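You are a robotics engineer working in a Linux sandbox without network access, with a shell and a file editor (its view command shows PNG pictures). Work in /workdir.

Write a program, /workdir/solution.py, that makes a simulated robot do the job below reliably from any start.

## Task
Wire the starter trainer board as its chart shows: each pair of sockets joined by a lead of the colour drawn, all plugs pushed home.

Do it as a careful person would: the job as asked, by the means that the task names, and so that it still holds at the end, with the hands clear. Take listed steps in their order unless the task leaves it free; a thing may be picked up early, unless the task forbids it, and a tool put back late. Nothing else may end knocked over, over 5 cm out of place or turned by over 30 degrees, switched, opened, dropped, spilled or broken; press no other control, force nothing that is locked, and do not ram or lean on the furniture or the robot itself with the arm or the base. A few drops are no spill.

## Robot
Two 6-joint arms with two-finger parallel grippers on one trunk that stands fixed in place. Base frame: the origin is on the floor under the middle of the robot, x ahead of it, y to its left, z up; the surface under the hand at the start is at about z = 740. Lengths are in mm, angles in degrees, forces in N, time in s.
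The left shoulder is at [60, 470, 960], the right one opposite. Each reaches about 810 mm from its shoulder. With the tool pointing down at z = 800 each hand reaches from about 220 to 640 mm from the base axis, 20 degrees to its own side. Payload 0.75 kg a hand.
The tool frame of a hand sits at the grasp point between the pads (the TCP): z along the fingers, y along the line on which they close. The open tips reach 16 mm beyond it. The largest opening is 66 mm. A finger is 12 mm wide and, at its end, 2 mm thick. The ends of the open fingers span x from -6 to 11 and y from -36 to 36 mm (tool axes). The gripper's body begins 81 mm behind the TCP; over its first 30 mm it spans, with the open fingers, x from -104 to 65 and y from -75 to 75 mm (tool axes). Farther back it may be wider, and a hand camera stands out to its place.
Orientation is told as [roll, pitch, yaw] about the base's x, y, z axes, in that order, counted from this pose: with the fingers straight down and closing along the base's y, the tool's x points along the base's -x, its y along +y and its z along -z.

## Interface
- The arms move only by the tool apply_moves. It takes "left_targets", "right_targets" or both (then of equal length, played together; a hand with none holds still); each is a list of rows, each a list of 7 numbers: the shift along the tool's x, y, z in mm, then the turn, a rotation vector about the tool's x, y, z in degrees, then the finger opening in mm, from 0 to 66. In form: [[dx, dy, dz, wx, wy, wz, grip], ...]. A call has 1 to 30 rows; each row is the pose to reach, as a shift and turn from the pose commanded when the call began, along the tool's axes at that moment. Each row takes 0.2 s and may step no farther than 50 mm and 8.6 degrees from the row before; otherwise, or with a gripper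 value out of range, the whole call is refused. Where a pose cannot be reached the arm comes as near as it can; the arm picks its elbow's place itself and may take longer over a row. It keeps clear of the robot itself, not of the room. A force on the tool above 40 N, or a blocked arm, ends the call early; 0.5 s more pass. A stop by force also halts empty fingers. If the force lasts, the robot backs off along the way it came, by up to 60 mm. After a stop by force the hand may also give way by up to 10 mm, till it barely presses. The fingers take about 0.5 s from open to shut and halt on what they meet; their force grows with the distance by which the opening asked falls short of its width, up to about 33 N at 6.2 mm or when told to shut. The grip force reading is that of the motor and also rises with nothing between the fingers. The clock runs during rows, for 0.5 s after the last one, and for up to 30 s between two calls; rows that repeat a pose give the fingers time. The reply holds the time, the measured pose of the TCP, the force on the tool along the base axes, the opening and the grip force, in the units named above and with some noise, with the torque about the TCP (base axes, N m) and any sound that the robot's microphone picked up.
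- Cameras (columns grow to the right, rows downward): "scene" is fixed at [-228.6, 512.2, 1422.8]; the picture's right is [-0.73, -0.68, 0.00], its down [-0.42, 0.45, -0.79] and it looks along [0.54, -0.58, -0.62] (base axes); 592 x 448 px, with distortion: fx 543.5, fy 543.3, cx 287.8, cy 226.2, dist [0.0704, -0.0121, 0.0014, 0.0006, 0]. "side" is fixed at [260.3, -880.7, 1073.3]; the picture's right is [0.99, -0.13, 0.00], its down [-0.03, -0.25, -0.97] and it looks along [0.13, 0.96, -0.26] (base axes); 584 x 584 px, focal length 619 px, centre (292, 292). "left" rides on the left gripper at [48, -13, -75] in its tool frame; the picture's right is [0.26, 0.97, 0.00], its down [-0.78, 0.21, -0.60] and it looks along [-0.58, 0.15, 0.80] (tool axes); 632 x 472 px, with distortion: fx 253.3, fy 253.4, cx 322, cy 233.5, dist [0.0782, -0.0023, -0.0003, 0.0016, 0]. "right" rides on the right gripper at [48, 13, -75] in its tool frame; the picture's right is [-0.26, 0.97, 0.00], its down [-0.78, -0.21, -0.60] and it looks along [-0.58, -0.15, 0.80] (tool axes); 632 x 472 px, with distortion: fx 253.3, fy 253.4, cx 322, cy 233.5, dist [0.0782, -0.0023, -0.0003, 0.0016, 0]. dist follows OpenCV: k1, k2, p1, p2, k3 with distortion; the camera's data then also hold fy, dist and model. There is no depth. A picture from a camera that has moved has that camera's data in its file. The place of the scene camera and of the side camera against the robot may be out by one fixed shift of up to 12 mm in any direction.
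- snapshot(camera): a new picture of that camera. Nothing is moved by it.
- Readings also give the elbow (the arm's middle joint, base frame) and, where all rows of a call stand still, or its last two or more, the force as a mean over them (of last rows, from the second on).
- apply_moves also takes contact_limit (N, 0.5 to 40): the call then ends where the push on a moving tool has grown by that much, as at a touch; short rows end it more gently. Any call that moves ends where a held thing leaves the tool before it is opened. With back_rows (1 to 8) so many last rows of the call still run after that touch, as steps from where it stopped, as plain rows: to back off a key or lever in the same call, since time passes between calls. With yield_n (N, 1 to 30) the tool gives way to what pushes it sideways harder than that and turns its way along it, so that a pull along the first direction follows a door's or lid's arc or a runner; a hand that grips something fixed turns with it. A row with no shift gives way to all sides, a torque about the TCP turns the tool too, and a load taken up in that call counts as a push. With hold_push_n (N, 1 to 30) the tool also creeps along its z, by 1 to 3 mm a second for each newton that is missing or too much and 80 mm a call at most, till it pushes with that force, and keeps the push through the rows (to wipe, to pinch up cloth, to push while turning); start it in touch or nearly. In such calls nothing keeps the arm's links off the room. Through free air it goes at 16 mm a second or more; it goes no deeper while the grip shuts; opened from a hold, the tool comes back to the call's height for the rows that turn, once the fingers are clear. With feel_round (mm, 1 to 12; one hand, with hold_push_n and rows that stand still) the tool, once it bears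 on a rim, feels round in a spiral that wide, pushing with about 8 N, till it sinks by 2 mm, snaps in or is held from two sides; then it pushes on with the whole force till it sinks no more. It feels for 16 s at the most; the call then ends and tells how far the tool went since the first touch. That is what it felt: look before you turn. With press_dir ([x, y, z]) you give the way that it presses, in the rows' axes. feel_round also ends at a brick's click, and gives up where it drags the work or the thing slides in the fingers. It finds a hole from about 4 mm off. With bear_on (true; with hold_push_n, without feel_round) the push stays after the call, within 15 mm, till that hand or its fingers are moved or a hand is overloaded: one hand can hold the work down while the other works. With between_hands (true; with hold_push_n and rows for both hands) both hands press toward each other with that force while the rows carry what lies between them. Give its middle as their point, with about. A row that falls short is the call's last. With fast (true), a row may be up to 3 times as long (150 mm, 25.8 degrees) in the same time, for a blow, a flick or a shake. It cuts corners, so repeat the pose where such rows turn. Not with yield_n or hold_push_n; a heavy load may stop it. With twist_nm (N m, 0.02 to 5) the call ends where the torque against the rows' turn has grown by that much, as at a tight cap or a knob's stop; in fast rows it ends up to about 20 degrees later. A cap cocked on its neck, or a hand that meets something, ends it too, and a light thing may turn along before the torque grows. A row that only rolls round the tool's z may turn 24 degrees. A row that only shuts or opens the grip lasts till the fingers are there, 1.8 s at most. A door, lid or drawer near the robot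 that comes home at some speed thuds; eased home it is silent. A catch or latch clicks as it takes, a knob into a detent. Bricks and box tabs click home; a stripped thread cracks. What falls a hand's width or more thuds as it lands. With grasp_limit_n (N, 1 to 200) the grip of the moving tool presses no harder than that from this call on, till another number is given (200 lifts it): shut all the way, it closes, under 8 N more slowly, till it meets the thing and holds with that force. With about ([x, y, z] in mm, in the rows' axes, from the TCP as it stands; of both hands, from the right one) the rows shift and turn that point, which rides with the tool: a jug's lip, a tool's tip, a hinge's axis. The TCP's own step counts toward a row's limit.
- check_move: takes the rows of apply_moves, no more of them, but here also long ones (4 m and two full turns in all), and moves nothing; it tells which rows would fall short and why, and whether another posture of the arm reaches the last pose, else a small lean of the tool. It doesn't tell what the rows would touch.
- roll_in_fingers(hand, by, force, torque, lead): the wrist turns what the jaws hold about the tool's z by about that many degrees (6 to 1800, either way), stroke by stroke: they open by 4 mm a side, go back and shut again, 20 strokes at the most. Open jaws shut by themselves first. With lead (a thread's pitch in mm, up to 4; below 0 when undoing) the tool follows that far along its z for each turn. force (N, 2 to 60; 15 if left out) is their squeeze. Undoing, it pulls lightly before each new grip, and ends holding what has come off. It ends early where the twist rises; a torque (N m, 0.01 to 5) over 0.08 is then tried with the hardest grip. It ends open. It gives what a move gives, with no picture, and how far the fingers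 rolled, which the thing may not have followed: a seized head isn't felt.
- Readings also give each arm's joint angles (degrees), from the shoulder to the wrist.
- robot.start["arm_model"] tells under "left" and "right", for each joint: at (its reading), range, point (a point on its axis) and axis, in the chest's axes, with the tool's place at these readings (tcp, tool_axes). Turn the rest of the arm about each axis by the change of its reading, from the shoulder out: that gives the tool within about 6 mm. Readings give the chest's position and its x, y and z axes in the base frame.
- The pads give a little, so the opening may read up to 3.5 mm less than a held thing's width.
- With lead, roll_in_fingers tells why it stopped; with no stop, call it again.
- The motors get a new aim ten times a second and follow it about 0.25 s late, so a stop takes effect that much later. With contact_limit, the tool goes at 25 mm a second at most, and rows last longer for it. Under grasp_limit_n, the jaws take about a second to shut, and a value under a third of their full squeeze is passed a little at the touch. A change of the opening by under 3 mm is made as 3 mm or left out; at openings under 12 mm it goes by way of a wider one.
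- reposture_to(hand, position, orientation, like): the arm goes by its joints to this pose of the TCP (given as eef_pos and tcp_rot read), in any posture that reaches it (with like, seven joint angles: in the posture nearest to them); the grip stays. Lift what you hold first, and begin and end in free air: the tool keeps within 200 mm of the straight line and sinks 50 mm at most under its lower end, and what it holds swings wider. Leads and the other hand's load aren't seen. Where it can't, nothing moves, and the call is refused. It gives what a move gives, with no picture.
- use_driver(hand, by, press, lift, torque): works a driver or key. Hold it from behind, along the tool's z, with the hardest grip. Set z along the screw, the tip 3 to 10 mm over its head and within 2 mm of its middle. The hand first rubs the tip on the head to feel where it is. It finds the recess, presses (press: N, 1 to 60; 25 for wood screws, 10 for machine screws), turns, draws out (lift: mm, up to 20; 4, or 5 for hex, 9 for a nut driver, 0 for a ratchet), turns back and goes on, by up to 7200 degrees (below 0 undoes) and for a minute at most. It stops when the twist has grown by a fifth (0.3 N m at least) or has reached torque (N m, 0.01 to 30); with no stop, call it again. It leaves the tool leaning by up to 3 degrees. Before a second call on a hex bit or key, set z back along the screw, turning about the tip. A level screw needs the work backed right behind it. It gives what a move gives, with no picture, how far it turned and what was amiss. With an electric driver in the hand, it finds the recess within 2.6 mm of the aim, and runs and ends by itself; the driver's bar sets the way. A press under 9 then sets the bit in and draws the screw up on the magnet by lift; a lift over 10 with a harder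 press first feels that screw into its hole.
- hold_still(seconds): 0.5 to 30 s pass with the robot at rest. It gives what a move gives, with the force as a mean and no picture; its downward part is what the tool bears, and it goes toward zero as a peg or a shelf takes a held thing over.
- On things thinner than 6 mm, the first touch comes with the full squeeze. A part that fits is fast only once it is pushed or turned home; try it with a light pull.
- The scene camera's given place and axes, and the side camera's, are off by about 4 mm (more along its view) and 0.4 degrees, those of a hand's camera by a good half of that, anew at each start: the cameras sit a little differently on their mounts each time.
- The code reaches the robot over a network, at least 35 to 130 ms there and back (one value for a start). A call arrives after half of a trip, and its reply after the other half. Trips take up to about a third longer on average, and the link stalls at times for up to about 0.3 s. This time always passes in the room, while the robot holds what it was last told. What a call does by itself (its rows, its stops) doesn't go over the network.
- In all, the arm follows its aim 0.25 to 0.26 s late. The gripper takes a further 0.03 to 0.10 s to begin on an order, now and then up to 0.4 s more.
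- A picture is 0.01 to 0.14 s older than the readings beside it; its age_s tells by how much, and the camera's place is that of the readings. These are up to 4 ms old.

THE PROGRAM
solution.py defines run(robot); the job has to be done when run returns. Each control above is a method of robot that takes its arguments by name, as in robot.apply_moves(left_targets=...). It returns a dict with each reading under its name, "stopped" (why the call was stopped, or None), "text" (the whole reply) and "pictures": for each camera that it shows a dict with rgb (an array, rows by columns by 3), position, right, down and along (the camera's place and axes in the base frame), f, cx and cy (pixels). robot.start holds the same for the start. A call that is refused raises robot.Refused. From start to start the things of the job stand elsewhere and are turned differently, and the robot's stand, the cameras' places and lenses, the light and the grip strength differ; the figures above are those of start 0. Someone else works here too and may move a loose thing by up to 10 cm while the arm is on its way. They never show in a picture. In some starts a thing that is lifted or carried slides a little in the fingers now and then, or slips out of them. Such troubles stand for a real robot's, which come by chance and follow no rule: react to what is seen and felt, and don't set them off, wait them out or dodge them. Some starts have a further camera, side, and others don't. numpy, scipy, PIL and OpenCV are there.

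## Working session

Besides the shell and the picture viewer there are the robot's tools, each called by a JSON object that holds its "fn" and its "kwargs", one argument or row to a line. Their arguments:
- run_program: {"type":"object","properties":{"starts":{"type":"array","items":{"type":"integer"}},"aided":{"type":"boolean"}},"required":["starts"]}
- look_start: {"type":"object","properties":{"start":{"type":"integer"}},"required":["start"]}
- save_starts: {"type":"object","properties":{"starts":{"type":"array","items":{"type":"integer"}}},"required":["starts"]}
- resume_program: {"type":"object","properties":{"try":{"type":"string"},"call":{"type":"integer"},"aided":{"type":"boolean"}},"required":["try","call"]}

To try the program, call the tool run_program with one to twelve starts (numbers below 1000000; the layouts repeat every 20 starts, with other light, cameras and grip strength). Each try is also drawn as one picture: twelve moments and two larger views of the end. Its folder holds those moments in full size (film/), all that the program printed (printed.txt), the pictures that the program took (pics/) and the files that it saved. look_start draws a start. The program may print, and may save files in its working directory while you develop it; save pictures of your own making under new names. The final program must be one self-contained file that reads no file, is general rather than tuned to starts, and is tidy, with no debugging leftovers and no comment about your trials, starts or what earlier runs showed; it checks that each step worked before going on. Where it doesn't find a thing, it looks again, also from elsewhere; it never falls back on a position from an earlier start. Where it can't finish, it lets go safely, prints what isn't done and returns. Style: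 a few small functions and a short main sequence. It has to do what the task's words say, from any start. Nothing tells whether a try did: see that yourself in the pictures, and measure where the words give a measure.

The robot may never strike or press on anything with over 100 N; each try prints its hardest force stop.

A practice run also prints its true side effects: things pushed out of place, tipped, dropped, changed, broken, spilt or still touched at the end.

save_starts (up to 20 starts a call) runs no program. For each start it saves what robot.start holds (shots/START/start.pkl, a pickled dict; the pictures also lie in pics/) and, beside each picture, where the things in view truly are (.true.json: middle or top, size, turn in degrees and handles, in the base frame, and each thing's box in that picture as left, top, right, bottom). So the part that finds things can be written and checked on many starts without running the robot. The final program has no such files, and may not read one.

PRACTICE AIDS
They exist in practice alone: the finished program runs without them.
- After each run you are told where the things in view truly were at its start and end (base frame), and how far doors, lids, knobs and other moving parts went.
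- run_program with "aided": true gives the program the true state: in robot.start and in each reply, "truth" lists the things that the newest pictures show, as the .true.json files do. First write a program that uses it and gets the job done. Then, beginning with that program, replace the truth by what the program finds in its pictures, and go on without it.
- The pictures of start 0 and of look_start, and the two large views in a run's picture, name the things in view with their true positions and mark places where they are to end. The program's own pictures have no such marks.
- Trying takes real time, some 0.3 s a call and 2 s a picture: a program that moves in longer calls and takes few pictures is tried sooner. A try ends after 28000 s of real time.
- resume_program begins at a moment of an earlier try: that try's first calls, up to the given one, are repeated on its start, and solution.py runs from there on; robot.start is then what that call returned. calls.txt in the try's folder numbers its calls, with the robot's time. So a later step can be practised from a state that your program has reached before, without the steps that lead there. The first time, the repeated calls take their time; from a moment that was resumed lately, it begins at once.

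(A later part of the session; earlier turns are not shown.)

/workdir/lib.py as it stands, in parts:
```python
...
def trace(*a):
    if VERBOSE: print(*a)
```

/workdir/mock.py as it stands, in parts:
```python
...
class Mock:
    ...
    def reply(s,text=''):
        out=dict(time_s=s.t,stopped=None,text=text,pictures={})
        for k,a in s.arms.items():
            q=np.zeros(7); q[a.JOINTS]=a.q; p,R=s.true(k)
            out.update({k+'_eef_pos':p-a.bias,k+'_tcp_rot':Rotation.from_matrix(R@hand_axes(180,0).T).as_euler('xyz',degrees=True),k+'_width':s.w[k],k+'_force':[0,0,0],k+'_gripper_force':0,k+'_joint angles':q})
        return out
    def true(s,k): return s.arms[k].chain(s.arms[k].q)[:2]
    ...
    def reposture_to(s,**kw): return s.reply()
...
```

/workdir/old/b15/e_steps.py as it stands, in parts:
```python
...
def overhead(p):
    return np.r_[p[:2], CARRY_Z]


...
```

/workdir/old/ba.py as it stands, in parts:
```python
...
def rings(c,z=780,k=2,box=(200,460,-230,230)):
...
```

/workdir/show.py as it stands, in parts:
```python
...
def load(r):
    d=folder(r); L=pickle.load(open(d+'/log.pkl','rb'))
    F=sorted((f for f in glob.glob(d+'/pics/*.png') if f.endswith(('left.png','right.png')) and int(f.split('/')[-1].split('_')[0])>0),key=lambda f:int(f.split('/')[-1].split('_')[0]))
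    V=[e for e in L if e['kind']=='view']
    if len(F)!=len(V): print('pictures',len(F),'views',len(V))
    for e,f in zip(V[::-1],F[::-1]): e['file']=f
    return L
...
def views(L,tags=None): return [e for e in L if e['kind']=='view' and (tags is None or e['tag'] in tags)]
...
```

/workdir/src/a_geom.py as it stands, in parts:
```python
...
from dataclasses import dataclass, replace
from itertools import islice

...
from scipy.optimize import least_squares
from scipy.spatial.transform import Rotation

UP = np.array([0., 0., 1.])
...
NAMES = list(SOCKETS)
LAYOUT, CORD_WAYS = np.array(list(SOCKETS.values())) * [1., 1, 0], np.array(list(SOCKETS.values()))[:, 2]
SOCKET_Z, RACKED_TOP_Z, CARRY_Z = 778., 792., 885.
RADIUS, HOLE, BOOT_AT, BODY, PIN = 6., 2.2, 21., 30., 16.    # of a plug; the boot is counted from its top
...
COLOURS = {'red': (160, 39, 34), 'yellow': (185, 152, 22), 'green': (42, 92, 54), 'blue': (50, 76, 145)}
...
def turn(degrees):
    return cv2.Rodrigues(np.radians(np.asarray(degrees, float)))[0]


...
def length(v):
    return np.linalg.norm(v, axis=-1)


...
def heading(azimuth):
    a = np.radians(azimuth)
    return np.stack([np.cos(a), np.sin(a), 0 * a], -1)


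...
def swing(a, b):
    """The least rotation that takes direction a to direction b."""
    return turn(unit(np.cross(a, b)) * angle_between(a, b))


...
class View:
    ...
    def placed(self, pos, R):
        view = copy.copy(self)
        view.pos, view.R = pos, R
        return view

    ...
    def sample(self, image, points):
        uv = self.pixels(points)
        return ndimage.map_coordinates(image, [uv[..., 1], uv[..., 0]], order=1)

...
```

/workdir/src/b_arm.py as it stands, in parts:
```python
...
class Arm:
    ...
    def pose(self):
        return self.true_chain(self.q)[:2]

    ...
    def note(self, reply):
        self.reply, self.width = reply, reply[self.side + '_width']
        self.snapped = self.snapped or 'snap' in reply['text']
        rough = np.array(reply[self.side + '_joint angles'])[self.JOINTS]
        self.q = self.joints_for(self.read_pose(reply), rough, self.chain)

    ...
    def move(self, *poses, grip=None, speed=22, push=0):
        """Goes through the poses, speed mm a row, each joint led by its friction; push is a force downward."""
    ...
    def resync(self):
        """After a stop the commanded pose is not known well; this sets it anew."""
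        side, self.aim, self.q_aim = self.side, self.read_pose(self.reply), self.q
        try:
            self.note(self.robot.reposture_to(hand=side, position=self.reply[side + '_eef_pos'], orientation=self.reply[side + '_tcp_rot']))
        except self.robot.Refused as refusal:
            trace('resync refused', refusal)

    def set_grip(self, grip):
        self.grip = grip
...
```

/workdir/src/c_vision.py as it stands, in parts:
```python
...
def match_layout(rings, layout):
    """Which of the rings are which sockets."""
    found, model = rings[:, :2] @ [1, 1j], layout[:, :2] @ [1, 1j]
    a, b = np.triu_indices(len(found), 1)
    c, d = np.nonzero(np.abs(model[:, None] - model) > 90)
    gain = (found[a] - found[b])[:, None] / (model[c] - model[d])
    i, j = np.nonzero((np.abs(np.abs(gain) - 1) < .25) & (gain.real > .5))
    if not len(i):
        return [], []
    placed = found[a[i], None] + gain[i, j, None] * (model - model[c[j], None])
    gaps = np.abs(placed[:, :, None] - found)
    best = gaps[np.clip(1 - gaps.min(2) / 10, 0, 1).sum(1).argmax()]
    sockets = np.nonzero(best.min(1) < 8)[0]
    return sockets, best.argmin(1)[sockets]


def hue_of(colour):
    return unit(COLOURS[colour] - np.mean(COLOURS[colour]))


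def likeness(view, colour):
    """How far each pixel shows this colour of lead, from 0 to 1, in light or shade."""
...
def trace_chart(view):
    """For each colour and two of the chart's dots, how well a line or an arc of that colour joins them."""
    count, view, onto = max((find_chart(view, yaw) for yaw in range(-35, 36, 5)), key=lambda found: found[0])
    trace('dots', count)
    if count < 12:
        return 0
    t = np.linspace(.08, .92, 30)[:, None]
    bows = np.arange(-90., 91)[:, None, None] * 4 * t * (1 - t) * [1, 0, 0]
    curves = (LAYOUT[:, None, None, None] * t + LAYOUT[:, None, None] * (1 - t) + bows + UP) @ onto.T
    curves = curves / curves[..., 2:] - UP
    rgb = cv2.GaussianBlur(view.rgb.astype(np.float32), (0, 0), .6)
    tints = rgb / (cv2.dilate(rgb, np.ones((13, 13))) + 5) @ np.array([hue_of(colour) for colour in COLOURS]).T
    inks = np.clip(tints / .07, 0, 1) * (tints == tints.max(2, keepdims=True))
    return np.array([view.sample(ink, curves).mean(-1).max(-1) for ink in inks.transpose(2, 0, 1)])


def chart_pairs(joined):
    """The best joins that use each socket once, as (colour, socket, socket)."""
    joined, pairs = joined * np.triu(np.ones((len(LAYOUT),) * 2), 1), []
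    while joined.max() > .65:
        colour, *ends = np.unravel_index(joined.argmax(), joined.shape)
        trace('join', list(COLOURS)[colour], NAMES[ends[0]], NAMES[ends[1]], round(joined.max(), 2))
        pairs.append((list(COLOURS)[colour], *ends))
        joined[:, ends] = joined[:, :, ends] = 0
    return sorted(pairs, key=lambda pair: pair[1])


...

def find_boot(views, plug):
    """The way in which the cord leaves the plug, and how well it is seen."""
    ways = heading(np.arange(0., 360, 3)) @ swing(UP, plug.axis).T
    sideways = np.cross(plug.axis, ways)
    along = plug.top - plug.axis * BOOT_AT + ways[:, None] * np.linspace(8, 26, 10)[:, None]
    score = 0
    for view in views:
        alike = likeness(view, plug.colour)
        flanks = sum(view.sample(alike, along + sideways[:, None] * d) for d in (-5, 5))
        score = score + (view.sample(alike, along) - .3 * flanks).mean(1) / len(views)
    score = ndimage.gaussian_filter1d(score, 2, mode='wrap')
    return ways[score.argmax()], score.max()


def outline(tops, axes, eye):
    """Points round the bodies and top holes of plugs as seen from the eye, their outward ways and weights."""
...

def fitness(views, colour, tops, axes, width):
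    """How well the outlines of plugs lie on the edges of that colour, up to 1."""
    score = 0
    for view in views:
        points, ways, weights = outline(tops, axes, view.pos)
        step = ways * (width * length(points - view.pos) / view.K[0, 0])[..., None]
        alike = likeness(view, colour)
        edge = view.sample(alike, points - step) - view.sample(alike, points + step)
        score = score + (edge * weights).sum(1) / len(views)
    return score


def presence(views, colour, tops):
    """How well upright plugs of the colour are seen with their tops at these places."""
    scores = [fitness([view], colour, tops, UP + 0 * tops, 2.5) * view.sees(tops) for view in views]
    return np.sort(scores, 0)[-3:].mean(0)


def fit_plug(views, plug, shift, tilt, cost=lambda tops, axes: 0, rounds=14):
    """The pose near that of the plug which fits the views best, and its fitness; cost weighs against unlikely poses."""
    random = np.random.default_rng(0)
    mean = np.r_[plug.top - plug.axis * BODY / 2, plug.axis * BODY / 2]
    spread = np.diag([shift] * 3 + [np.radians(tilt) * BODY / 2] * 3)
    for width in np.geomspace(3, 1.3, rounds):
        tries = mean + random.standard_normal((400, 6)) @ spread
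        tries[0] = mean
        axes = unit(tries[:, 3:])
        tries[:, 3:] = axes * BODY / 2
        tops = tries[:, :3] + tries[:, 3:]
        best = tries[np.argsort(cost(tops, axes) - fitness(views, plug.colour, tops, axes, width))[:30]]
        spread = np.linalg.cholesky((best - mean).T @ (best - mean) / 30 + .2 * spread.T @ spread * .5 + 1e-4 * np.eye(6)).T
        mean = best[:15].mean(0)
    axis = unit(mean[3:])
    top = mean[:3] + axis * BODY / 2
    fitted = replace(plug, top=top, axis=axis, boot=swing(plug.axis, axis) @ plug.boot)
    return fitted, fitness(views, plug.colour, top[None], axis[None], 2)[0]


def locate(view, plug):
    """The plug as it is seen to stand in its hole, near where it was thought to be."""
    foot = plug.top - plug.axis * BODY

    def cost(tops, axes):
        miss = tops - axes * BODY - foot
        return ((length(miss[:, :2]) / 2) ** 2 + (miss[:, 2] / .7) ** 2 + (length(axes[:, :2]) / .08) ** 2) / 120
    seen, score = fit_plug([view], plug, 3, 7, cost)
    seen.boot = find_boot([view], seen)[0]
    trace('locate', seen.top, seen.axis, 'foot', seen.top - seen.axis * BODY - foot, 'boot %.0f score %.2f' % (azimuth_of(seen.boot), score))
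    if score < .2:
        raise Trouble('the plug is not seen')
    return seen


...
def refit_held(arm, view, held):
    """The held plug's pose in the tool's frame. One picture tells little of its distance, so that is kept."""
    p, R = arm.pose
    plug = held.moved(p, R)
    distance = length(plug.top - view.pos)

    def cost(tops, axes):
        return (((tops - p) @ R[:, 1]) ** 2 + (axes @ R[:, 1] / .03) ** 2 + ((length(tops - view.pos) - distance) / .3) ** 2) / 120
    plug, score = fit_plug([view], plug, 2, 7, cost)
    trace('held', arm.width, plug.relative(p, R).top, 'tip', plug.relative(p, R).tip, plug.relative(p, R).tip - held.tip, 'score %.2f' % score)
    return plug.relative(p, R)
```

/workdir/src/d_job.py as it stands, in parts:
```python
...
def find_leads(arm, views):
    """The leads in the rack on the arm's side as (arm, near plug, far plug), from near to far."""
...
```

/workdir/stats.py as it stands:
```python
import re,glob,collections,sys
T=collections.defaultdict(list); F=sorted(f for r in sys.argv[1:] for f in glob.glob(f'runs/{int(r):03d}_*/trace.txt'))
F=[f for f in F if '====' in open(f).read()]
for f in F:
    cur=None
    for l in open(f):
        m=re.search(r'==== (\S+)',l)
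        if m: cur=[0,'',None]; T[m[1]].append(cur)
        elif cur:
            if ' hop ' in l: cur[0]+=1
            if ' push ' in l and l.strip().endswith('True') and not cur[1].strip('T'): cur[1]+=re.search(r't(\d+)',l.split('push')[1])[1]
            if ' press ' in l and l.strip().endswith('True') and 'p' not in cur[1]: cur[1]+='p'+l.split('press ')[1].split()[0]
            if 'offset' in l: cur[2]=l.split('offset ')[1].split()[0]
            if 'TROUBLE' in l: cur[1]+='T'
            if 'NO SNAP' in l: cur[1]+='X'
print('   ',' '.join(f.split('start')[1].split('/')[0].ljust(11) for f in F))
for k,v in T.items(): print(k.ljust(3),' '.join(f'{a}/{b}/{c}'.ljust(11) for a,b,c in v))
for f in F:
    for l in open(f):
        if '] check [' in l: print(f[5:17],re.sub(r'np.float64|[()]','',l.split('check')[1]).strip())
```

```bash
cd /workdir && cat src/d_job.py src/e_steps.py src/dev.py
```

```text
# ---------------------------------------------------------------- the bench

SURVEY = [([330, 40, 990], 180, -15), ([300, 60, 920], 180, 15), ([340, 90, 910], 235, 0),
          ([300, 100, 930], 135, -5), ([290, 170, 900], 100, 15), ([380, 20, 880], 120, 15),
          ([350, 210, 900], 60, 15), ([420, 220, 960], 100, -15), ([300, 220, 960], 100, -15)]
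READING = [([390, 0, 950], 180, 68), ([380, 80, 950], 180, 74), ([400, -60, 950], 180, 62), ([340, 0, 960], 180, 72)]
CHECKING = [([330, 40, 980], 180, -15), ([320, 120, 940], 130, -15), ([390, 110, 940], 100, -15),
            ([370, 40, 930], 130, 0), ([290, 30, 940], 160, -10)]


class Bench:
    """The two arms and what they have seen of the board."""

    def __init__(self, robot):
        self.arms = [Arm(robot, 'right'), Arm(robot, 'left')]
        self.busy = self.arms[1]
        self.board = None    # x, y and turn
        self.sights = []    # (arm, view, sockets, their pixels)

    @property
    def sockets(self):
        return LAYOUT @ turn(UP * self.board[2]).T + [*self.board[:2], SOCKET_Z]

    def use(self, arm):
        """Parks the other arm."""
        if self.busy is not arm:
            self.busy.park()
        self.busy = arm
        return arm

    def calibrate(self):
        """Finds the board's pose and the arms' errors that best explain where the sockets were seen."""
        def misses(x):
            self.board, self.arms[0].errors, self.arms[1].errors = x[:3], x[3:18], x[18:]
            sockets = self.sockets
            seen = [(arm.camera(view).pixels(sockets[i]) - uv).ravel() for arm, view, i, uv in self.sights]
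            return np.concatenate(seen + [arm.errors / arm.ERROR_SPREAD / 4 for arm in self.arms])
        start = np.concatenate([self.board] + [arm.errors for arm in self.arms])
        fit = least_squares(misses, start, loss='soft_l1', f_scale=.5, max_nfev=12)
        misses(fit.x)
        trace('cal', self.board, self.arms[0].errors, self.arms[1].errors, np.percentile(np.abs(fit.fun), [50, 90]))

    def find_board(self, view):
        """The sockets in the view, found by their pattern."""
        rings = find_rings(view, np.array([330, 0, SOCKET_Z]), 230, 2)
        i, j = match_layout(rings, LAYOUT)
        trace('match', len(rings), len(i))
        if len(i) < 9:
            return {}
        if self.board is None:
            gain, middle = np.polyfit(LAYOUT[i, :2] @ [1, 1j], rings[j, :2] @ [1, 1j], 1)
            self.board = np.array([middle.real, middle.imag, np.angle(gain, deg=True)])
        return dict(zip(i, rings[j]))

    def sight(self, arm, view):
        """Calibrates with the sockets in one more view."""
        known = sum(sight[0] is arm for sight in self.sights)
        seen = self.find_board(view) if known < 2 else {}
        if known and not seen:
            near = [i for i, socket in enumerate(self.sockets) if view.sees(socket) and length(socket - view.pos) < 330]
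            seen = {i: ring for i in near for ring in find_rings(view, self.sockets[i], 6)[:1]}
        trace('sight', len(seen))
        if len(seen) >= 3:
            self.sights.append((arm, view, list(seen), view.pixels(list(seen.values()))))
            self.calibrate()

    def survey(self, arm, shift):
        """Looks at the board and at the rack on the arm's side from several stances."""
        views = []
        for p, azimuth, lean in SURVEY:
            views.append(self.use(arm).look_from(p + shift, azimuth, lean, grip=66))
            self.sight(arm, views[-1])
        return views


def find_leads(arm, views):
    """The leads in the rack on the arm's side as (arm, near plug, far plug), from near to far."""
    X, Y = np.meshgrid(np.arange(180., 540, 2), np.arange(180., 270, 2) * arm.sign)
    tops = np.stack([X, Y, RACKED_TOP_Z + 0 * X], -1)
    views, leads = [arm.camera(view) for view in views], []
    for colour in COLOURS:
        score = presence(views, colour, tops.reshape(-1, 3)).reshape(X.shape)
        found = tops[(score == ndimage.maximum_filter(score, 15)) & (score > .3)]
        trace(colour, found[:, :2].tolist())
        plugs = [Plug(colour, top, UP, heading(90 * arm.sign)) for top in sorted(found, key=lambda top: top[0])]
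        leads += [(arm, near, far) for near, far in zip(plugs[::2], plugs[1::2]) if length(near.top - far.top) < 50]
    return leads


def read_chart(bench):
    """The chart's wiring as (colour, socket, socket)."""
    joined = np.zeros((len(COLOURS), len(NAMES), len(NAMES)))
    for arm in bench.arms[::-1]:
        for stance in READING:
            joined = np.maximum(joined, trace_chart(bench.use(arm).look_from(*stance, grip=0)))
            pairs = chart_pairs(joined)
            if 2 * len(pairs) == len(NAMES):
                return pairs
    raise Trouble('the chart cannot be read')


def find_kit(bench):
    """Finds the board and the leads, calibrating the arms on the way."""
    for shift in np.array([[0, 0, 0], [25, 25, 0], [-15, 10, 25]]):
        views = {arm: bench.survey(arm, shift) for arm in bench.arms}
        if all(sum(sight[0] is arm for sight in bench.sights) >= 4 for arm in bench.arms):
            leads = [lead for arm in bench.arms for lead in find_leads(arm, views[arm])]
            if 2 * len(leads) >= len(NAMES):
                return leads
    raise Trouble('the board or a lead is not found')


def plan(pairs, leads):
    """The plugs to move, in order, as (arm, plug, socket). A lead's ends are so chosen that its loop is not twisted."""
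    moves = []
    for colour, *ends in pairs:
        side, fitting = LAYOUT[ends, 1].mean(), [lead for lead in leads if lead[1].colour == colour]
        if not fitting:
            raise Trouble(f'a {colour} lead is missing')
        lead = min(fitting, key=lambda lead: (lead[0].sign * side < 0, lead[1].top[0]))
        leads = [other for other in leads if other is not lead]
        arm, *plugs = lead
        ways = heading(CORD_WAYS[ends])
        first, second = LAYOUT[ends] + 60 * ways
        if np.cross(ways.sum(0), first - second)[2] * arm.sign < 0:
            plugs.reverse()
        moves += [(arm, plug, end) for plug, end in zip(plugs, ends)]
    return moves


# ---------------------------------------------------------------- the steps

def grasps(arm, plug, socket, way):
    """Azimuths of the hand at the rack and at the socket that bring the cord round to that way, the easiest first."""
    boots = np.array([arm.unwound(azimuth_of(plug.boot)), arm.unwound(way)])
    offsets = np.array([-120, -90, -60, -45, 45, 60, 90, 120]) * arm.sign
    margin = np.array([-10, 0, -3])
    for offset in sorted(offsets, key=lambda o: np.abs(boots + o - 110 * arm.sign).max() + abs(abs(o) - 75) / 2):
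        here, there = (overhead(plug.top), boots[0] + offset, LEAN), (overhead(socket), boots[1] + offset, LEAN)
        down = [(socket + UP * BODY + margin, hand_axes(there[1] + twist, LEAN)) for twist in (TWIST, -TWIST)]
        if arm.reaches(*route(arm.stance, here), (plug.top + margin, hand_axes(*here[1:])), *route(here, here), *route(here, there), *down):
            trace('offset', offset * arm.sign)
            yield here[1], there[1]


def take(arm, plug, socket, way, attempt):
    """Takes the plug out of its rack. Gives it in the tool's frame, and the hand's azimuths here and at the socket."""
    azimuth = (110 + 25 * attempt) * arm.sign
    arm.go(overhead(plug.top) - heading(azimuth) * 25, azimuth, -10, grip=24)
    seen = locate(arm.look(), plug)
    choices = list(islice(grasps(arm, seen, socket, way), attempt + 1))
    if not choices:
        raise Trouble('no grasp is in reach')
    here, there = choices[attempt % len(choices)]
    R = swing(UP, seen.axis) @ hand_axes(here, LEAN)
    arm.go(overhead(seen.top), here, LEAN, (seen.top + seen.axis * 30, R))
    seen = locate(arm.look(), seen)
    arm.settle((seen.top, R), 1)
    arm.set_grip(0)
    trace('closed', arm.width, arm.pose[0] - seen.top)
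    if not arm.holds:
        raise Trouble('the fingers missed the plug')
    held = seen.relative(*arm.pose)
    arm.move((arm.pose[0] + seen.axis * 24, arm.pose[1]), (overhead(seen.top), R), speed=10)
    return replace(held, top=held.top * [1, 0, 1], axis=unit(held.axis * [1, 0, 1])), here, there


def upright(held, R):
    """The tool axes nearest to R in which the held plug is upright."""
    return swing(R @ held.axis, UP) @ R


def enter(arm, held, R, hole):
    """Sets the pin into the mouth of the hole, looking before each try. Gives the tool's pose with the tip at the mouth."""
    for attempt in range(8):
        view = arm.look()
        if not arm.holds:
            raise Trouble('the plug slipped out')
        held = refit_held(arm, view, held)
        mouth = next(iter(find_socket(view, hole)), hole)
        R = upright(held, R)
        at = mouth - R @ held.tip + heading(137 * attempt) * (1.5 if attempt > 1 else 0)
        arm.settle((at + UP * 4, R), .6, held.tip)
        p, R_now = arm.pose
        arm.move((overhead(p, at[2] - 2), R_now), speed=4)
        arm.move((overhead(p, at[2] - 3), R_now), push=8)
        trace('hop', attempt, 'ring', mouth - hole, 'pushed', held.moved(*arm.pose).tip - mouth)
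        if held.moved(*arm.pose).tip[2] < mouth[2] - 3.5:
            return at, R
        arm.fly((at + UP * 12, R), speed=6)
    raise Trouble('the pin does not go in')


def set_in(arm, held, azimuth, hole):
    """Carries the held plug to the hole and sets its pin in. A second try goes higher, to free a cord that has caught."""
    R = upright(held, hand_axes(azimuth, LEAN))
    hover = hole + UP * 15 - R @ held.tip
    for height in (CARRY_Z, CARRY_Z + 70):
        try:
            if arm.pose[0][2] < height - 20:
                arm.rise(height)
            arm.go(overhead(hole, height), azimuth, LEAN, (hover, R))
            if length(arm.pose[0] - hover) > 20:
                raise Trouble('the cord holds the hand back')
            return enter(arm, held, R, hole)
        except Trouble as trouble:
            trace('TROUBLE', 'set_in', trouble)
            if not arm.holds or height > CARRY_Z:
                raise


def push_home(arm, at, R, socket):
    """Pushes ever harder till the plug snaps in, then once more. Twisting keeps the pin from binding."""
    arm.snapped = False
    for push in (12, 16, 18, 20, 23, 26):
        was_in, p = arm.snapped, overhead(at, arm.pose[0][2] - 1.5)
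        turns = [turn(UP * TWIST * k) for k in ((0, 1, -1, 0) if push > 12 else (0, 0))]
        try:
            arm.move(*[(socket + W @ (p - socket), W @ R) for W in turns], push=push)
        except Trouble as trouble:
            trace('TROUBLE', 'push', trouble)
            break
        trace('push', 't%d' % push, arm.pose[0] - at, arm.reply[arm.side + '_force'], arm.reply[arm.side + '_gripper_force'], arm.snapped)
        if was_in:
            break
    return arm.snapped


def press_top(arm, plug, azimuth):
    """Presses on the top of a plug that stands in its socket, with shut fingertips, till it snaps in."""
    R = hand_axes(azimuth, 0)
    arm.go(overhead(plug.top), azimuth, 0, (plug.top + UP * 22 - R @ NIB, R), grip=0)
    at = locate(arm.look(), plug).top - R @ NIB
    arm.settle((at + UP * 9, R), .8, NIB)
    arm.move((at + UP * 2, R), speed=4)
    arm.snapped = False
    for push in (6, 6, 12, 16, 20, 24, 28, 31):
        was_in = arm.snapped
        arm.move((overhead(at, arm.pose[0][2] - 1.5), R), push=push)
        trace('press', push, arm.pose[0] - at, arm.reply[arm.side + '_force'], arm.snapped)
        if was_in or arm.pose[0][2] < at[2] - 14:
            break


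def press_home(bench, plug):
    """Has the nearer arm press a plug home that the fingers could not push in."""
    arm = bench.use(bench.arms[int(plug.top[1] > 0)])
    arm.snapped = False
    for azimuth in (130, 100, 70):
        try:
            press_top(arm, plug, azimuth * arm.sign)
        except Trouble as trouble:
            trace('TROUBLE', 'press', trouble)
        arm.rise(CARRY_Z)
        if arm.snapped:
            return
    raise Trouble('the plug does not snap home')


def connect(bench, arm, plug, end):
    """Brings the plug from its rack into the socket. If that fails it goes back, to be taken another way."""
    socket, way = bench.sockets[end], CORD_WAYS[end] + bench.board[2]
    for attempt in range(4):
        held = None
        try:
            held, here, there = take(bench.use(arm), plug, socket, way, attempt)
            at, R = set_in(arm, held, there, socket)
            break
        except Trouble as trouble:
            trace('TROUBLE', 'connect', trouble)
            if held and arm.holds:
                set_in(arm, held, here, plug.top - UP * BODY)
            arm.let_go()
    else:
        raise Trouble('the plug cannot be brought to its socket')
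    snapped = push_home(arm, at, R, socket)
    trace('SNAP' if snapped else 'NO SNAP')
    arm.let_go()
    if not snapped:
        press_home(bench, replace(plug, top=socket + UP * (BODY + 2)))


def unseen(bench, moves):
    """The sockets in which no plug of the right colour is seen to stand."""
    views = [bench.use(arm).look_from(*stance, grip=0) for arm in bench.arms[::-1] for stance in CHECKING]
    tops = bench.sockets + UP * BODY
    trace('check', [round(presence(views, plug.colour, tops[[end]])[0], 2) for _, plug, end in moves])
    return [end for _, plug, end in moves if presence(views, plug.colour, tops[[end]]) < .2]


def wire(bench):
    leads = find_kit(bench)
    moves = plan(read_chart(bench), leads)
    for arm, plug, end in moves:
        trace('====', NAMES[end], arm.side, plug.colour)
        try:
            connect(bench, arm, plug, end)
        except Trouble as trouble:
            print(f'Not done: the {plug.colour} plug for socket {NAMES[end]}; {trouble}.')
            bench.busy.let_go()
    for end in unseen(bench, moves):
        print(f'Not done: no plug is seen in socket {NAMES[end]}.')


def run(robot):
    bench = Bench(robot)
    try:
        wire(bench)
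    except Trouble as trouble:
        print(f'Not done: {trouble}.')
        bench.busy.let_go()
    bench.busy.park()

# ======== development only
import pickle, sys, time
np.set_printoptions(precision=2, suppress=True, linewidth=250)
LOG = []
class Spy:
    def __init__(self, robot):
        self.__dict__.update(robot=robot, n=0, t=0., start=robot.start, Refused=robot.Refused)
    def __getattr__(self, name):
        f = getattr(self.robot, name)
        def call(**k):
            r = f(**k)
            self.n += 1
            if r.get('truth') and name == 'snapshot':
                LOG.append(dict(kind='truth', n=self.n, things=r['truth']))
            self.t = r.get('time_s', self.t)
            extra = [l for l in r['text'].split('\n') if not l.startswith(('left_', 'right_', 'chest', 'time')) and "joints allow" not in l and "stops so far" not in l and not l.startswith('truth')]
            if name not in ('snapshot', 'check_move') and extra and extra != ['heard: snap'] and name != 'reposture_to':
                trace('!!', name, str(extra)[:300])
            if name == 'check_move' and 'fall short' in r['text']:
                trace('check', r['text'][:160])
            return r
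        return call
SPY, TRACE = None, open('trace.txt', 'w')
def trace(*a):
    print(f'[{SPY.n} {SPY.t:.0f}s]', *a, file=TRACE, flush=True)
    if a[0] in ('TROUBLE', 'NO SNAP'):
        print(SPY.n, str(a)[:90])
    LOG.append(dict(kind='trace', n=SPY.n, args=[x for x in a if isinstance(x, (str, float, int, np.ndarray))]))
_look, _play, _run = Arm.look, Arm.play, run
def look(self):
    v = _look(self)
    LOG.append(dict(kind='view', n=SPY.n, t=SPY.t, tag=sys._getframe(1 + (sys._getframe(1).f_code.co_name == 'look_from')).f_code.co_name, side=self.side, pose=self.pose, width=self.width,
                    view={k: getattr(v, k) for k in ('pos', 'R', 'K', 'dist', 'q')}, errors=self.errors.copy()))
    return v
def play(self, aims, **k):
    q0 = self.q
    try:
        _play(self, aims, **k)
    finally:
        LOG.append(dict(kind='move', n=SPY.n, side=self.side, aims=np.array(aims), q0=q0, q=self.q, pose=self.pose, force=self.reply[self.side + '_force'], width=self.width, tag=sys._getframe(2).f_code.co_name))
Arm.look, Arm.play = look, play
_connect = connect
def connect(bench, arm, plug, end):
    try:
        _connect(bench, arm, plug, end)
    finally:
        if end % 2 and not bench.busy.holds:
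            bench.busy.look_from([330, 40, 1000], 180, -15)
def run(robot):
    global SPY
    SPY = Spy(robot)
    t0 = time.time()
    try:
        _run(SPY)
    finally:
        trace('real time', time.time() - t0)
        pickle.dump(LOG, open('log.pkl', 'wb'))
```

```bash
cd /workdir && mkdir -p old/b18 && cp src/*.py old/b18/ && python - <<'EOF'
import re
def sub(path, old, new):
    s = open(path).read()
    assert s.count(old) == 1, (path, old, s.count(old))
    open(path, 'w').write(s.replace(old, new))

sub('src/a_geom.py', "from scipy.spatial.transform import Rotation\n", "from scipy.spatial import cKDTree\nfrom scipy.spatial.transform import Rotation\n")
sub('src/a_geom.py', "from itertools import islice", "from itertools import combinations, islice")
sub('src/c_vision.py', """    gaps = np.abs(placed[:, :, None] - found)
    best = gaps[np.clip(1 - gaps.min(2) / 10, 0, 1).sum(1).argmax()]
    sockets = np.nonzero(best.min(1) < 8)[0]
    return sockets, best.argmin(1)[sockets]
""", """    gaps, nearest = cKDTree(rings[:, :2]).query(np.stack([placed.real, placed.imag], -1))
    best = np.clip(1 - gaps / 10, 0, 1).sum(1).argmax()
    sockets = np.nonzero(gaps[best] < 8)[0]
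    return sockets, nearest[best, sockets]
""")
sub('src/c_vision.py', """    t = np.linspace(.08, .92, 30)[:, None]
    bows = np.arange(-90., 91)[:, None, None] * 4 * t * (1 - t) * [1, 0, 0]
    curves = (LAYOUT[:, None, None, None] * t + LAYOUT[:, None, None] * (1 - t) + bows + UP) @ onto.T
    curves = curves / curves[..., 2:] - UP
    rgb = cv2.GaussianBlur(view.rgb.astype(np.float32), (0, 0), .6)
    tints = rgb / (cv2.dilate(rgb, np.ones((13, 13))) + 5) @ np.array([hue_of(colour) for colour in COLOURS]).T
    inks = np.clip(tints / .07, 0, 1) * (tints == tints.max(2, keepdims=True))
    return np.array([view.sample(ink, curves).mean(-1).max(-1) for ink in inks.transpose(2, 0, 1)])
""", """    rgb = cv2.GaussianBlur(view.rgb.astype(np.float32), (0, 0), .6)
    tints = rgb / (cv2.dilate(rgb, np.ones((13, 13))) + 5) @ np.array([hue_of(colour) for colour in COLOURS]).T
    inks = np.clip(tints / .07, 0, 1) * (tints == tints.max(2, keepdims=True))
    t = np.linspace(.08, .92, 30)[:, None]
    bows = np.arange(-90., 91)[:, None, None] * 4 * t * (1 - t) * [1, 0, 0]
    joined = np.zeros((len(COLOURS), len(NAMES), len(NAMES)))
    for a, b in combinations(range(len(NAMES)), 2):
        curves = (LAYOUT[a] * t + LAYOUT[b] * (1 - t) + bows + UP) @ onto.T
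        joined[:, a, b] = [view.sample(ink, curves / curves[..., 2:] - UP).mean(1).max() for ink in inks.transpose(2, 0, 1)]
    return joined
""")
sub('src/c_vision.py', "    joined, pairs = joined * np.triu(np.ones((len(LAYOUT),) * 2), 1), []\n", "    joined, pairs = joined.copy(), []\n")
sub('src/d_job.py', "np.arange(180., 540, 2)", "np.arange(180., 506, 2)")
EOF
cat chart_t.py; cat mock2.py; python stats.py 18 | head -60
```

```text
from show import *
from replay import FakeRobot
import time
TRUE={('red','+A','97'),('red','+B','95'),('blue','0A','X2'),('blue','0B','A2'),('green','98','X1'),('yellow','96','1'),('yellow','2','3'),('yellow','A1','4')}
M=np.zeros((4,16,16),bool)
for c,a,b in TRUE: M[(list(COLOURS).index(c),*sorted((NAMES.index(a),NAMES.index(b))))]=True
U=np.triu(np.ones((16,16),bool),1)
def report(name,v):
    t=time.time(); J=trace_chart(v)
    if np.ndim(J)==0: print(name,'no match'); return J
    k=np.unravel_index((J*~M*U).argmax(),J.shape)
    print(name,J[M].round(2),'false %.2f'%J[k],list(COLOURS)[k[0]],NAMES[k[1]],NAMES[k[2]],'%.1fs'%(time.time()-t)); return J
if __name__=='__main__':
    VERBOSE.append(1)
    for s in range(0,12):
        L=load(f'16_{s}')
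        for k,e in enumerate(views(L)[1::2]):
            v=view_of(e); v.white=white_of(v); report(f'{s}.{k}',v)
        v=View(FakeRobot(s).start['pictures']['scene']); v.white=white_of(v); report(f'{s}.scene',v)
import mock,runpy,os
from mock import *
m=Mock('15_12'); os.chdir('/tmp/mock')
g=runpy.run_path('/workdir/solution.py'); G=g['wire'].__globals__; N=G['NAMES']
TRUE={("red","+A","97"),("red","+B","95"),("blue","0A","X2"),("blue","0B","A2"),("green","98","X1"),("yellow","96","1"),("yellow","2","3"),("yellow","A1","4")}
G['read_chart']=lambda b:sorted([(c,*sorted((N.index(a),N.index(b)))) for c,a,b in TRUE],key=lambda p:p[1])
G['run'](m); print('ended',m.t)
    200         201         202         203         205         206         208         209         212         213         218        
1   1/16/-45    1/16/-60    1/16/-60    1/18/-60    1/18/-45    1/16/-60    1/18/-45    1/18/-60    1/16/-45    1/16/-45    1/18/-45   
96  1/16/-45    1/20/-45    1/20/-45    1/18/-45    1/18/-45    1/20/-45    1/16/-45    1/18/-45    1/18/-45    1/18/-45    1/18/-45   
4   3/20/45     1/16/45     3/20/45     2/18/45     1/18/45     1/26/45     2/20/45     2/18/45     2/18/45     1/16/45     2/20/45    
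A1  1/23/-45    1/20/-45    1/16/-45    1/23/-45    1/16/-45    1/18/-45    1/16/-45    1/18/-45    1/23/-45    1/16/-45    1/20/-45   
0B  1/18/60     2/20/60     1/18/60     2/26/60     1/16/90     1/18/60     1/18/60     1/18/60     1/20/90     1/16/60     1/16/60    
A2  1/20/90     1/18/90     2/18/90     1/23/90     1/16/-45    1/18/-45    1/16/-45    1/18/90     1/26/90     1/18/90     1/18/90    
3   1/18/45     1/16/45     2/26/45     1/20/45     1/16/45     2/16/45     1/16/45     1/16/45     1/16/45     1/18/45     1/16/45    
2   1/16/-45    1/12/-45    1/16/-45    2/16/-45    1/16/-45    1/16/-45    1/16/-45    2/18/-45    1/16/-45    1/18/-45    1/16/-45   
97  1/18/-45    2/18/-45    1/18/-45    1/16/-45    1/16/-60    1/18/-60    1/16/-60    1/18/-45    1/16/-45    1/18/-60    1/18/-45   
+A  3/18/-90    1/18/-90    1/16/-90    1/16/-90    1/16/-90    1/16/-90    1/16/-90    1/18/-90    1/16/-90    1/18/-90    1/18/-90   
95  1/18/-45    1/16/-45    1/18/-45    1/18/-45    1/18/-45    1/18/-45    1/16/-45    1/18/-45    1/16/-45    1/16/-45    3/16/-45   
+B  1/20/-120   1/20/-120   1/18/-120   1/18/-120   1/23/-120   1/18/-120   1/18/-120   1/20/-120   1/18/-120   1/23/-120   1/18/-120  
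X2  2/20/45     2/23/45     1/Xp6/45    1/Xp12/45   1/18/45     1/18/45     1/23/45     1/20/45     1/Xp16/45   1/20/45     1/20/45    
0A  1/16/-45    1/16/-45    1/16/-45    1/16/-45    1/18/-45    1/18/-45    1/16/-45    1/18/-45    1/18/-45    1/18/-45    1/16/-45   
X1  1/16/45     1/18/45     1/18/45     1/23/45     1/16/45     1/20/45     1/20/45     1/16/45     1/23/45     1/18/45     1/18/45    
98  2/20/45     1/Xp12/45   2/20/45     1/18/45     1/18/45     2/20/45     3/23/45     1/18/45     1/23/45     2/16/45     5/23/45    
018_start200 [0.72, 0.63, 0.73, 0.67, 0.48, 0.73, 0.72, 0.76, 0.61, 0.69, 0.67, 0.69, 0.73, 0.58, 0.73, 0.65]
018_start201 [0.76, 0.56, 0.73, 0.67, 0.59, 0.72, 0.72, 0.79, 0.68, 0.64, 0.67, 0.69, 0.77, 0.59, 0.76, 0.59]
018_start202 [0.68, 0.63, 0.67, 0.64, 0.53, 0.7, 0.69, 0.75, 0.65, 0.7, 0.65, 0.68, 0.7, 0.61, 0.74, 0.63]
018_start203 [0.75, 0.51, 0.66, 0.6, 0.57, 0.61, 0.72, 0.77, 0.64, 0.62, 0.63, 0.69, 0.68, 0.6, 0.72, 0.64]
018_start205 [0.71, 0.67, 0.72, 0.68, 0.59, 0.73, 0.72, 0.76, 0.67, 0.67, 0.67, 0.68, 0.7, 0.61, 0.73, 0.65]
018_start206 [0.76, 0.68, 0.69, 0.68, 0.59, 0.71, 0.71, 0.76, 0.67, 0.67, 0.67, 0.7, 0.71, 0.62, 0.75, 0.66]
018_start208 [0.71, 0.65, 0.71, 0.65, 0.58, 0.7, 0.7, 0.74, 0.66, 0.71, 0.69, 0.69, 0.71, 0.61, 0.73, 0.66]
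018_start209 [0.78, 0.7, 0.74, 0.67, 0.6, 0.67, 0.74, 0.8, 0.71, 0.74, 0.72, 0.74, 0.73, 0.62, 0.76, 0.69]
018_start212 [0.74, 0.68, 0.72, 0.65, 0.56, 0.76, 0.73, 0.78, 0.67, 0.64, 0.68, 0.71, 0.73, 0.6, 0.74, 0.67]
018_start213 [0.76, 0.69, 0.71, 0.71, 0.58, 0.71, 0.72, 0.78, 0.69, 0.75, 0.7, 0.69, 0.75, 0.6, 0.77, 0.69]
018_start218 [0.68, 0.48, 0.65, 0.65, 0.56, 0.67, 0.69, 0.75, 0.66, 0.67, 0.6, 0.66, 0.67, 0.47, 0.73, 0.62]
```

```bash
cd /workdir && free -m; nproc; ls runs | tail -30; grep -h "^\[.*\] \(red\|yellow\|green\|blue\) " runs/018_start20[0-3]/trace.txt | head -40
```

```text
               total        used        free      shared  buff/cache   available
Mem:            3984         309        3728          13         140        3674
Swap:              0           0           0
2
016_start10
016_start11
016_start2
016_start3
016_start4
016_start5
016_start6
016_start7
016_start8
016_start9
017_start107
017_start110
017_start111
017_start114
017_start116
017_start117
017_start118
017_start119
018_start200
018_start201
018_start202
018_start203
018_start204
018_start205
018_start206
018_start208
018_start209
018_start212
018_start213
018_start218
[40 62s] red []
[40 62s] yellow [[224.0, -220.0], [260.0, -220.0], [296.0, -220.0], [332.0, -220.0], [368.0, -220.0], [404.0, -220.0]]
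[40 62s] green []
[40 62s] blue [[440.0, -220.0], [476.0, -222.0]]
[40 62s] red [[224.0, 220.0], [260.0, 220.0], [296.0, 220.0], [332.0, 220.0]]
[40 62s] yellow []
[40 62s] green [[442.0, 220.0], [478.0, 220.0]]
[40 62s] blue [[368.0, 220.0], [404.0, 220.0]]
[40 65s] red []
[40 65s] yellow [[222.0, -220.0], [258.0, -220.0], [294.0, -220.0], [330.0, -220.0], [366.0, -220.0], [402.0, -220.0]]
[40 65s] green []
[40 65s] blue [[438.0, -220.0], [474.0, -220.0]]
[40 65s] red [[222.0, 220.0], [258.0, 220.0], [294.0, 220.0], [330.0, 220.0], [538.0, 254.0]]
[40 65s] yellow [[518.0, 248.0]]
[40 65s] green [[440.0, 220.0], [476.0, 222.0]]
[40 65s] blue [[366.0, 220.0], [402.0, 220.0]]
[40 62s] red []
[40 62s] yellow [[224.0, -222.0], [258.0, -222.0], [294.0, -222.0], [330.0, -222.0], [366.0, -222.0], [404.0, -222.0]]
[40 62s] green []
[40 62s] blue [[440.0, -224.0], [476.0, -224.0]]
[40 62s] red [[226.0, 218.0], [262.0, 218.0], [298.0, 218.0], [334.0, 218.0]]
[40 62s] yellow []
[40 62s] green [[444.0, 218.0], [480.0, 218.0]]
[40 62s] blue [[370.0, 218.0], [406.0, 218.0]]
[40 65s] red []
[40 65s] yellow [[396.0, -216.0], [216.0, -218.0], [252.0, -218.0], [288.0, -218.0], [324.0, -218.0], [360.0, -218.0]]
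[40 65s] green []
[40 65s] blue [[432.0, -216.0], [470.0, -218.0]]
[40 65s] red [[214.0, 222.0], [250.0, 222.0], [286.0, 222.0], [322.0, 222.0]]
[40 65s] yellow [[538.0, 258.0]]
[40 65s] green [[430.0, 224.0], [468.0, 226.0]]
[40 65s] blue [[358.0, 222.0], [394.0, 222.0]]
```

```bash
cd /workdir && grep -A22 "==== X2" runs/018_start202/trace.txt | cut -c1-170; grep "press" runs/018_start20[123]/trace.txt runs/018_start212/trace.txt | cut -c1-150; python - <<'EOF'
import json,glob
f=sorted(glob.glob('shots/0/pics/*scene*.true.json'))[0]
d=json.load(open(f))
print(json.dumps(d)[:1500])
EOF
```

```text
[421 615s] ==== X2 left blue
[423 618s] locate [370.46 217.3  792.07] [-0.04 -0.01  1.  ] foot [ 1.65 -0.39  0.1 ] boot 93 score 0.84
[424 618s] offset 45
[426 621s] locate [371.18 217.74 791.68] [-0.05 -0.01  1.  ] foot [ 0.94  0.3  -0.39] boot 93 score 0.69
[427 622s] settle 0 [-0.09 -0.45  1.3 ]
[428 624s] closed 10.5 [ 0.19 -0.16  0.61]
[431 629s] held 10.5 [-0.2   0.75  0.02] tip [12.35 -0.7  44.25] [ 0.17 -0.7  -0.73] score 0.51
[440 638s] settle 7 [ 0.26  1.18 -2.31]
[442 640s] hop 0 ring [ 0.24 -0.04  0.  ] pushed [-0.82  1.63 -5.23]
[443 641s] push t12 [-0.67  1.33 -9.64] [-5.6, 4.3, 13.8] 30.8 False
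[444 644s] push t16 [ -0.2    1.68 -11.98] [7.6, -10.6, 5.7] 30.3 False
[445 646s] push t18 [ -0.32   1.88 -13.37] [8.9, -13.2, 9.4] 31.0 False
[446 649s] push t20 [ -0.33   1.91 -14.68] [7.3, -12.2, 12.2] 31.0 False
[447 652s] push t23 [ -0.46   2.82 -17.62] [8.9, -12.7, 13.0] 31.5 False
[448 654s] push t26 [ -0.49   3.42 -20.11] [10.0, -13.1, 16.2] 30.8 False
[448 654s] NO SNAP
[454 661s] locate [277.03 124.36 810.  ] [-0.    0.03  1.  ] foot [0.33 0.37 0.02] boot 69 score 0.59
[457 664s] settle 2 [-0.22  0.75 -1.79]
[459 666s] press 6 [-0.58  1.42 -0.94] [-2.0, 3.6, 6.3] False
[460 668s] press 6 [ 0.36  0.14 -0.93] [0.5, -2.4, 18.1] True
[461 668s] press 12 [-0.12  0.24 -1.43] [1.9, -4.1, 20.2] True
[462 671s] ==== 0A left blue
[464 673s] locate [407.25 216.73 792.09] [-0.01 -0.01  1.  ] foot [ 1.69 -1.1   0.1 ] boot 150 score 0.84
runs/018_start201/trace.txt:[515 796s] press 6 [ 0.5  -0.06  0.87] [6.2, 8.4, 9.2] False
runs/018_start201/trace.txt:[516 797s] press 6 [ 0.6  -0.25  0.88] [-9.6, -13.6, 11.1] False
runs/018_start201/trace.txt:[517 798s] press 12 [ 0.8  -0.37 -0.92] [9.0, 13.4, 15.2] True
runs/018_start201/trace.txt:[518 799s] press 16 [ 0.29 -0.87 -1.62] [-6.6, -10.9, 17.9] True
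runs/018_start202/trace.txt:[459 666s] press 6 [-0.58  1.42 -0.94] [-2.0, 3.6, 6.3] False
runs/018_start202/trace.txt:[460 668s] press 6 [ 0.36  0.14 -0.93] [0.5, -2.4, 18.1] True
runs/018_start202/trace.txt:[461 668s] press 12 [-0.12  0.24 -1.43] [1.9, -4.1, 20.2] True
runs/018_start203/trace.txt:[427 663s] press 6 [-0.02  0.36 -0.41] [3.4, -5.5, 15.6] False
runs/018_start203/trace.txt:[428 664s] press 6 [ 0.45 -0.45 -0.34] [2.4, -3.1, 20.5] False
runs/018_start203/trace.txt:[429 665s] press 12 [-0.18  0.01 -1.96] [4.0, -6.3, 21.2] True
runs/018_start203/trace.txt:[430 666s] press 16 [-0.19  0.11 -2.06] [-2.1, 1.9, 21.0] True
runs/018_start212/trace.txt:[420 648s] press 6 [1.5  0.28 0.33] [4.5, -5.3, 16.1] False
runs/018_start212/trace.txt:[421 649s] press 6 [1.5  0.38 0.33] [-1.7, 4.2, 12.4] False
runs/018_start212/trace.txt:[422 650s] press 12 [0.99 0.09 0.03] [2.2, -1.1, 18.9] False
runs/018_start212/trace.txt:[423 651s] press 16 [ 1.05  0.36 -2.28] [3.2, -3.7, 23.5] True
runs/018_start212/trace.txt:[424 652s] press 20 [ 1.25  0.46 -2.28] [-2.2, 4.2, 24.5] True
{"time_s": 0.0, "things": [{"name": "red patch lead", "centre": [237.0, 323.0, 750.0], "corners": [[255.0, 232.0, 771.0], [253.0, 404.0, 742.0], [222.0, 404.0, 742.0], [219.0, 232.0, 771.0]], "top_z": 771.0, "box": [85, 348, 194, 433]}, {"name": "red banana plug", "centre": [219.0, 220.0, 769.0], "size": [12.0, 12.0, 46.0], "yaw": 180.0, "tilt": 0, "foot_top_z": [746.0, 792.0], "box": [194, 345, 207, 362]}, {"name": "red banana plug", "centre": [255.0, 220.0, 769.0], "size": [12.0, 12.0, 46.0], "yaw": 180.0, "tilt": 0, "foot_top_z": [746.0, 792.0], "box": [180, 332, 193, 351]}, {"name": "red patch lead", "centre": [309.0, 323.0, 750.0], "corners": [[327.0, 232.0, 771.0], [325.0, 404.0, 742.0], [294.0, 404.0, 742.0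], [291.0, 232.0, 771.0]], "top_z": 771.0, "box": [66, 324, 167, 419]}, {"name": "red banana plug", "centre": [291.0, 220.0, 769.0], "size": [12.0, 12.0, 46.0], "yaw": 180.0, "tilt": 0, "foot_top_z": [746.0, 792.0], "box": [165, 319, 178, 338]}, {"name": "red banana plug", "centre": [327.0, 220.0, 769.0], "size": [12.0, 12.0, 46.0], "yaw": 180.0, "tilt": 0, "foot_top_z": [746.0, 792.0], "box": [151, 307, 164, 326]}, {"name": "blue patch lead", "centre": [381.0, 323.0, 750.0], "corners": [[399.0, 232.0, 771.0], [397.0, 404.0, 742.0], [366.0, 404.0, 742.0], [363.0, 232.0, 771.0]], "top_z": 771.0, "box": [55, 300, 139, 380]}, {"name": "blue banana plug", "centre": [363.0, 220.0, 769.0], "size": [12.0, 12.0, 46.0], "yaw": 180.0, "tilt": 0, "foot_top_z": [746.0, 792.0], "
```

```bash
cd /workdir && python - <<'EOF'
def sub(path, old, new):
    s = open(path).read()
    assert s.count(old) == 1, (path, old, s.count(old))
    open(path, 'w').write(s.replace(old, new))

sub('src/e_steps.py', """        was_in = arm.snapped
        arm.move((overhead(at, arm.pose[0][2] - 1.5), R), push=push)
        trace('press', push, arm.pose[0] - at, arm.reply[arm.side + '_force'], arm.snapped)
        if was_in or arm.pose[0][2] < at[2] - 14:
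            break
""", """        was_in = arm.snapped
        arm.move((overhead(at, arm.pose[0][2] - 1.5), R), push=push)
        trace('press', push, arm.pose[0] - at, arm.reply[arm.side + '_force'], arm.snapped)
        if was_in and push >= 24 or arm.pose[0][2] < at[2] - 14:
            break
""")
sub('src/e_steps.py', "with shut fingertips, till it snaps in.", "with shut fingertips, till it is home.")

sub('src/c_vision.py', '''def find_boot(views, plug):
    """The way in which the cord leaves the plug, and how well it is seen."""
    ways = heading(np.arange(0., 360, 3)) @ swing(UP, plug.axis).T
    sideways = np.cross(plug.axis, ways)
    along = plug.top - plug.axis * BOOT_AT + ways[:, None] * np.linspace(8, 26, 10)[:, None]
    score = 0
    for view in views:
        alike = likeness(view, plug.colour)
        flanks = sum(view.sample(alike, along + sideways[:, None] * d) for d in (-5, 5))
        score = score + (view.sample(alike, along) - .3 * flanks).mean(1) / len(views)
    score = ndimage.gaussian_filter1d(score, 2, mode='wrap')
    return ways[score.argmax()], score.max()
''', '''def find_boot(view, plug):
    """The way in which the cord leaves the plug."""
    ways = heading(np.arange(0., 360, 3)) @ swing(UP, plug.axis).T
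    along = plug.top - plug.axis * BOOT_AT + ways[:, None] * np.linspace(8, 26, 10)[:, None]
    alike = likeness(view, plug.colour)
    flanks = sum(view.sample(alike, along + np.cross(plug.axis, ways)[:, None] * d) for d in (-5, 5))
    score = (view.sample(alike, along) - .3 * flanks).mean(1)
    return ways[ndimage.gaussian_filter1d(score, 2, mode='wrap').argmax()]
''')
sub('src/c_vision.py', "find_boot([view], seen)[0]", "find_boot(view, seen)")
sub('src/c_vision.py', '''def fitness(views, colour, tops, axes, width):
    """How well the outlines of plugs lie on the edges of that colour, up to 1."""
    score = 0
    for view in views:
        points, ways, weights = outline(tops, axes, view.pos)
        step = ways * (width * length(points - view.pos) / view.K[0, 0])[..., None]
        alike = likeness(view, colour)
        edge = view.sample(alike, points - step) - view.sample(alike, points + step)
        score = score + (edge * weights).sum(1) / len(views)
    return score
''', '''def fitness(view, colour, tops, axes, width):
    """How well the outlines of plugs lie on the edges of that colour, up to 1."""
    points, ways, weights = outline(tops, axes, view.pos)
    step = ways * (width * length(points - view.pos) / view.K[0, 0])[..., None]
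    alike = likeness(view, colour)
    return ((view.sample(alike, points - step) - view.sample(alike, points + step)) * weights).sum(1)
''')
sub('src/c_vision.py', "fitness([view], colour, tops, UP", "fitness(view, colour, tops, UP")
sub('src/c_vision.py', "def fit_plug(views, plug, shift, tilt, cost=lambda tops, axes: 0, rounds=14):", "def fit_plug(view, plug, shift, tilt, cost):")
sub('src/c_vision.py', "which fits the views best", "which fits the view best")
sub('src/c_vision.py', "np.geomspace(3, 1.3, rounds)", "np.geomspace(3, 1.3, 14)")
sub('src/c_vision.py', "fitness(views, plug.colour, tops, axes, width)", "fitness(view, plug.colour, tops, axes, width)")
sub('src/c_vision.py', ".2 * spread.T @ spread * .5", ".1 * spread.T @ spread")
sub('src/c_vision.py', "fitness(views, plug.colour, top[None]", "fitness(view, plug.colour, top[None]")
sub('src/c_vision.py', "fit_plug([view], plug, 3, 7, cost)", "fit_plug(view, plug, 3, 7, cost)")
sub('src/c_vision.py', "fit_plug([view], plug, 2, 7, cost)", "fit_plug(view, plug, 2, 7, cost)")

sub('src/b_arm.py', """        try:
            self.note(self.robot.reposture_to(hand=side, position=self.reply[side + '_eef_pos'], orientation=self.reply[side + '_tcp_rot']))
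        except self.robot.Refused as refusal:
            trace('resync refused', refusal)
""", """        with suppress(self.robot.Refused):
            self.note(self.robot.reposture_to(hand=side, position=self.reply[side + '_eef_pos'],
                                              orientation=self.reply[side + '_tcp_rot']))
""")
sub('src/d_job.py', '''def find_leads(arm, views):
    """The leads in the rack on the arm's side as (arm, near plug, far plug), from near to far."""
    X, Y = np.meshgrid(np.arange(180., 506, 2), np.arange(180., 270, 2) * arm.sign)
    tops = np.stack([X, Y, RACKED_TOP_Z + 0 * X], -1)
''', '''def find_leads(bench, arm, views):
    """The leads in the rack on the arm's side of the board as (arm, near plug, far plug), from near to far."""
    X, Y = np.meshgrid(np.arange(-150., 186, 2), np.arange(180., 270, 2) * arm.sign)
    tops = bench.beside_board(np.stack([X, Y, RACKED_TOP_Z + 0 * X], -1))
''')
sub('src/d_job.py', "find_leads(arm, views[arm])", "find_leads(bench, arm, views[arm])")
sub('src/d_job.py', """    @property
    def sockets(self):
        return LAYOUT @ turn(UP * self.board[2]).T + [*self.board[:2], SOCKET_Z]
""", """    def beside_board(self, points):
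        \"\"\"Points given from the board's middle and along its edges, in the base frame.\"\"\"
        return points @ turn(UP * self.board[2]).T + [*self.board[:2], 0]

    @property
    def sockets(self):
        return self.beside_board(LAYOUT + UP * SOCKET_Z)
""")
EOF
grep -h " cal " runs/018_start20*/trace.txt | awk '{print $4,$5,$6,$7}' | tail -20; for s in 200 201 202 203 205 206 208; do grep " cal " runs/018_start$s/trace.txt | tail -1 | cut -c1-50; done
```

```text
[324.27 -1.83 -0.11] [
[324.31 -1.83 -0.12] [
[313.57 3.24 -0.74] [
[313.41 3.05 -0.73] [-0.52
[311.6 1.12 0.25] [
[311.84 1.62 0.26] [-0.
[311.87 1.49 0.3 ]
[311.83 1.56 0.33] [
[312.03 1.63 0.36] [-0.
[311.84 1.46 0.35] [-0.
[311.85 1.46 0.35] [-0.
[312.06 1.42 0.29] [-0.04
[312.88 0.98 0.19] [-0.16
[315.68 0.08 -0.27] [-0.61
[318.98 -0.64 -0.16] [-0.51
[319.94 -0.87 -0.27] [-0.62
[320.28 -0.93 -0.31] [-0.66
[320.01 -0.83 -0.28] [-0.63
[319.69 -0.69 -0.25] [-0.6
[319.69 -0.68 -0.25] [-0.6
[40 62s] cal [327.2   -0.74  -0.05] [-0.44 -0.15 -
[40 65s] cal [324.94   0.54  -0.18] [-0.4   0.    
[40 62s] cal [327.8   -2.43  -0.43] [-0.85 -0.25  
[40 65s] cal [318.2    2.35   0.32] [ 0.14 -0.6  -
[40 64s] cal [323.18   0.82   0.33] [ 0.8  -0.01 -
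[40 65s] cal [321.37  -2.53  -0.48] [-0.76 -0.09 -
[40 61s] cal [324.31  -1.83  -0.12] [ 0.24 -0.21  
```

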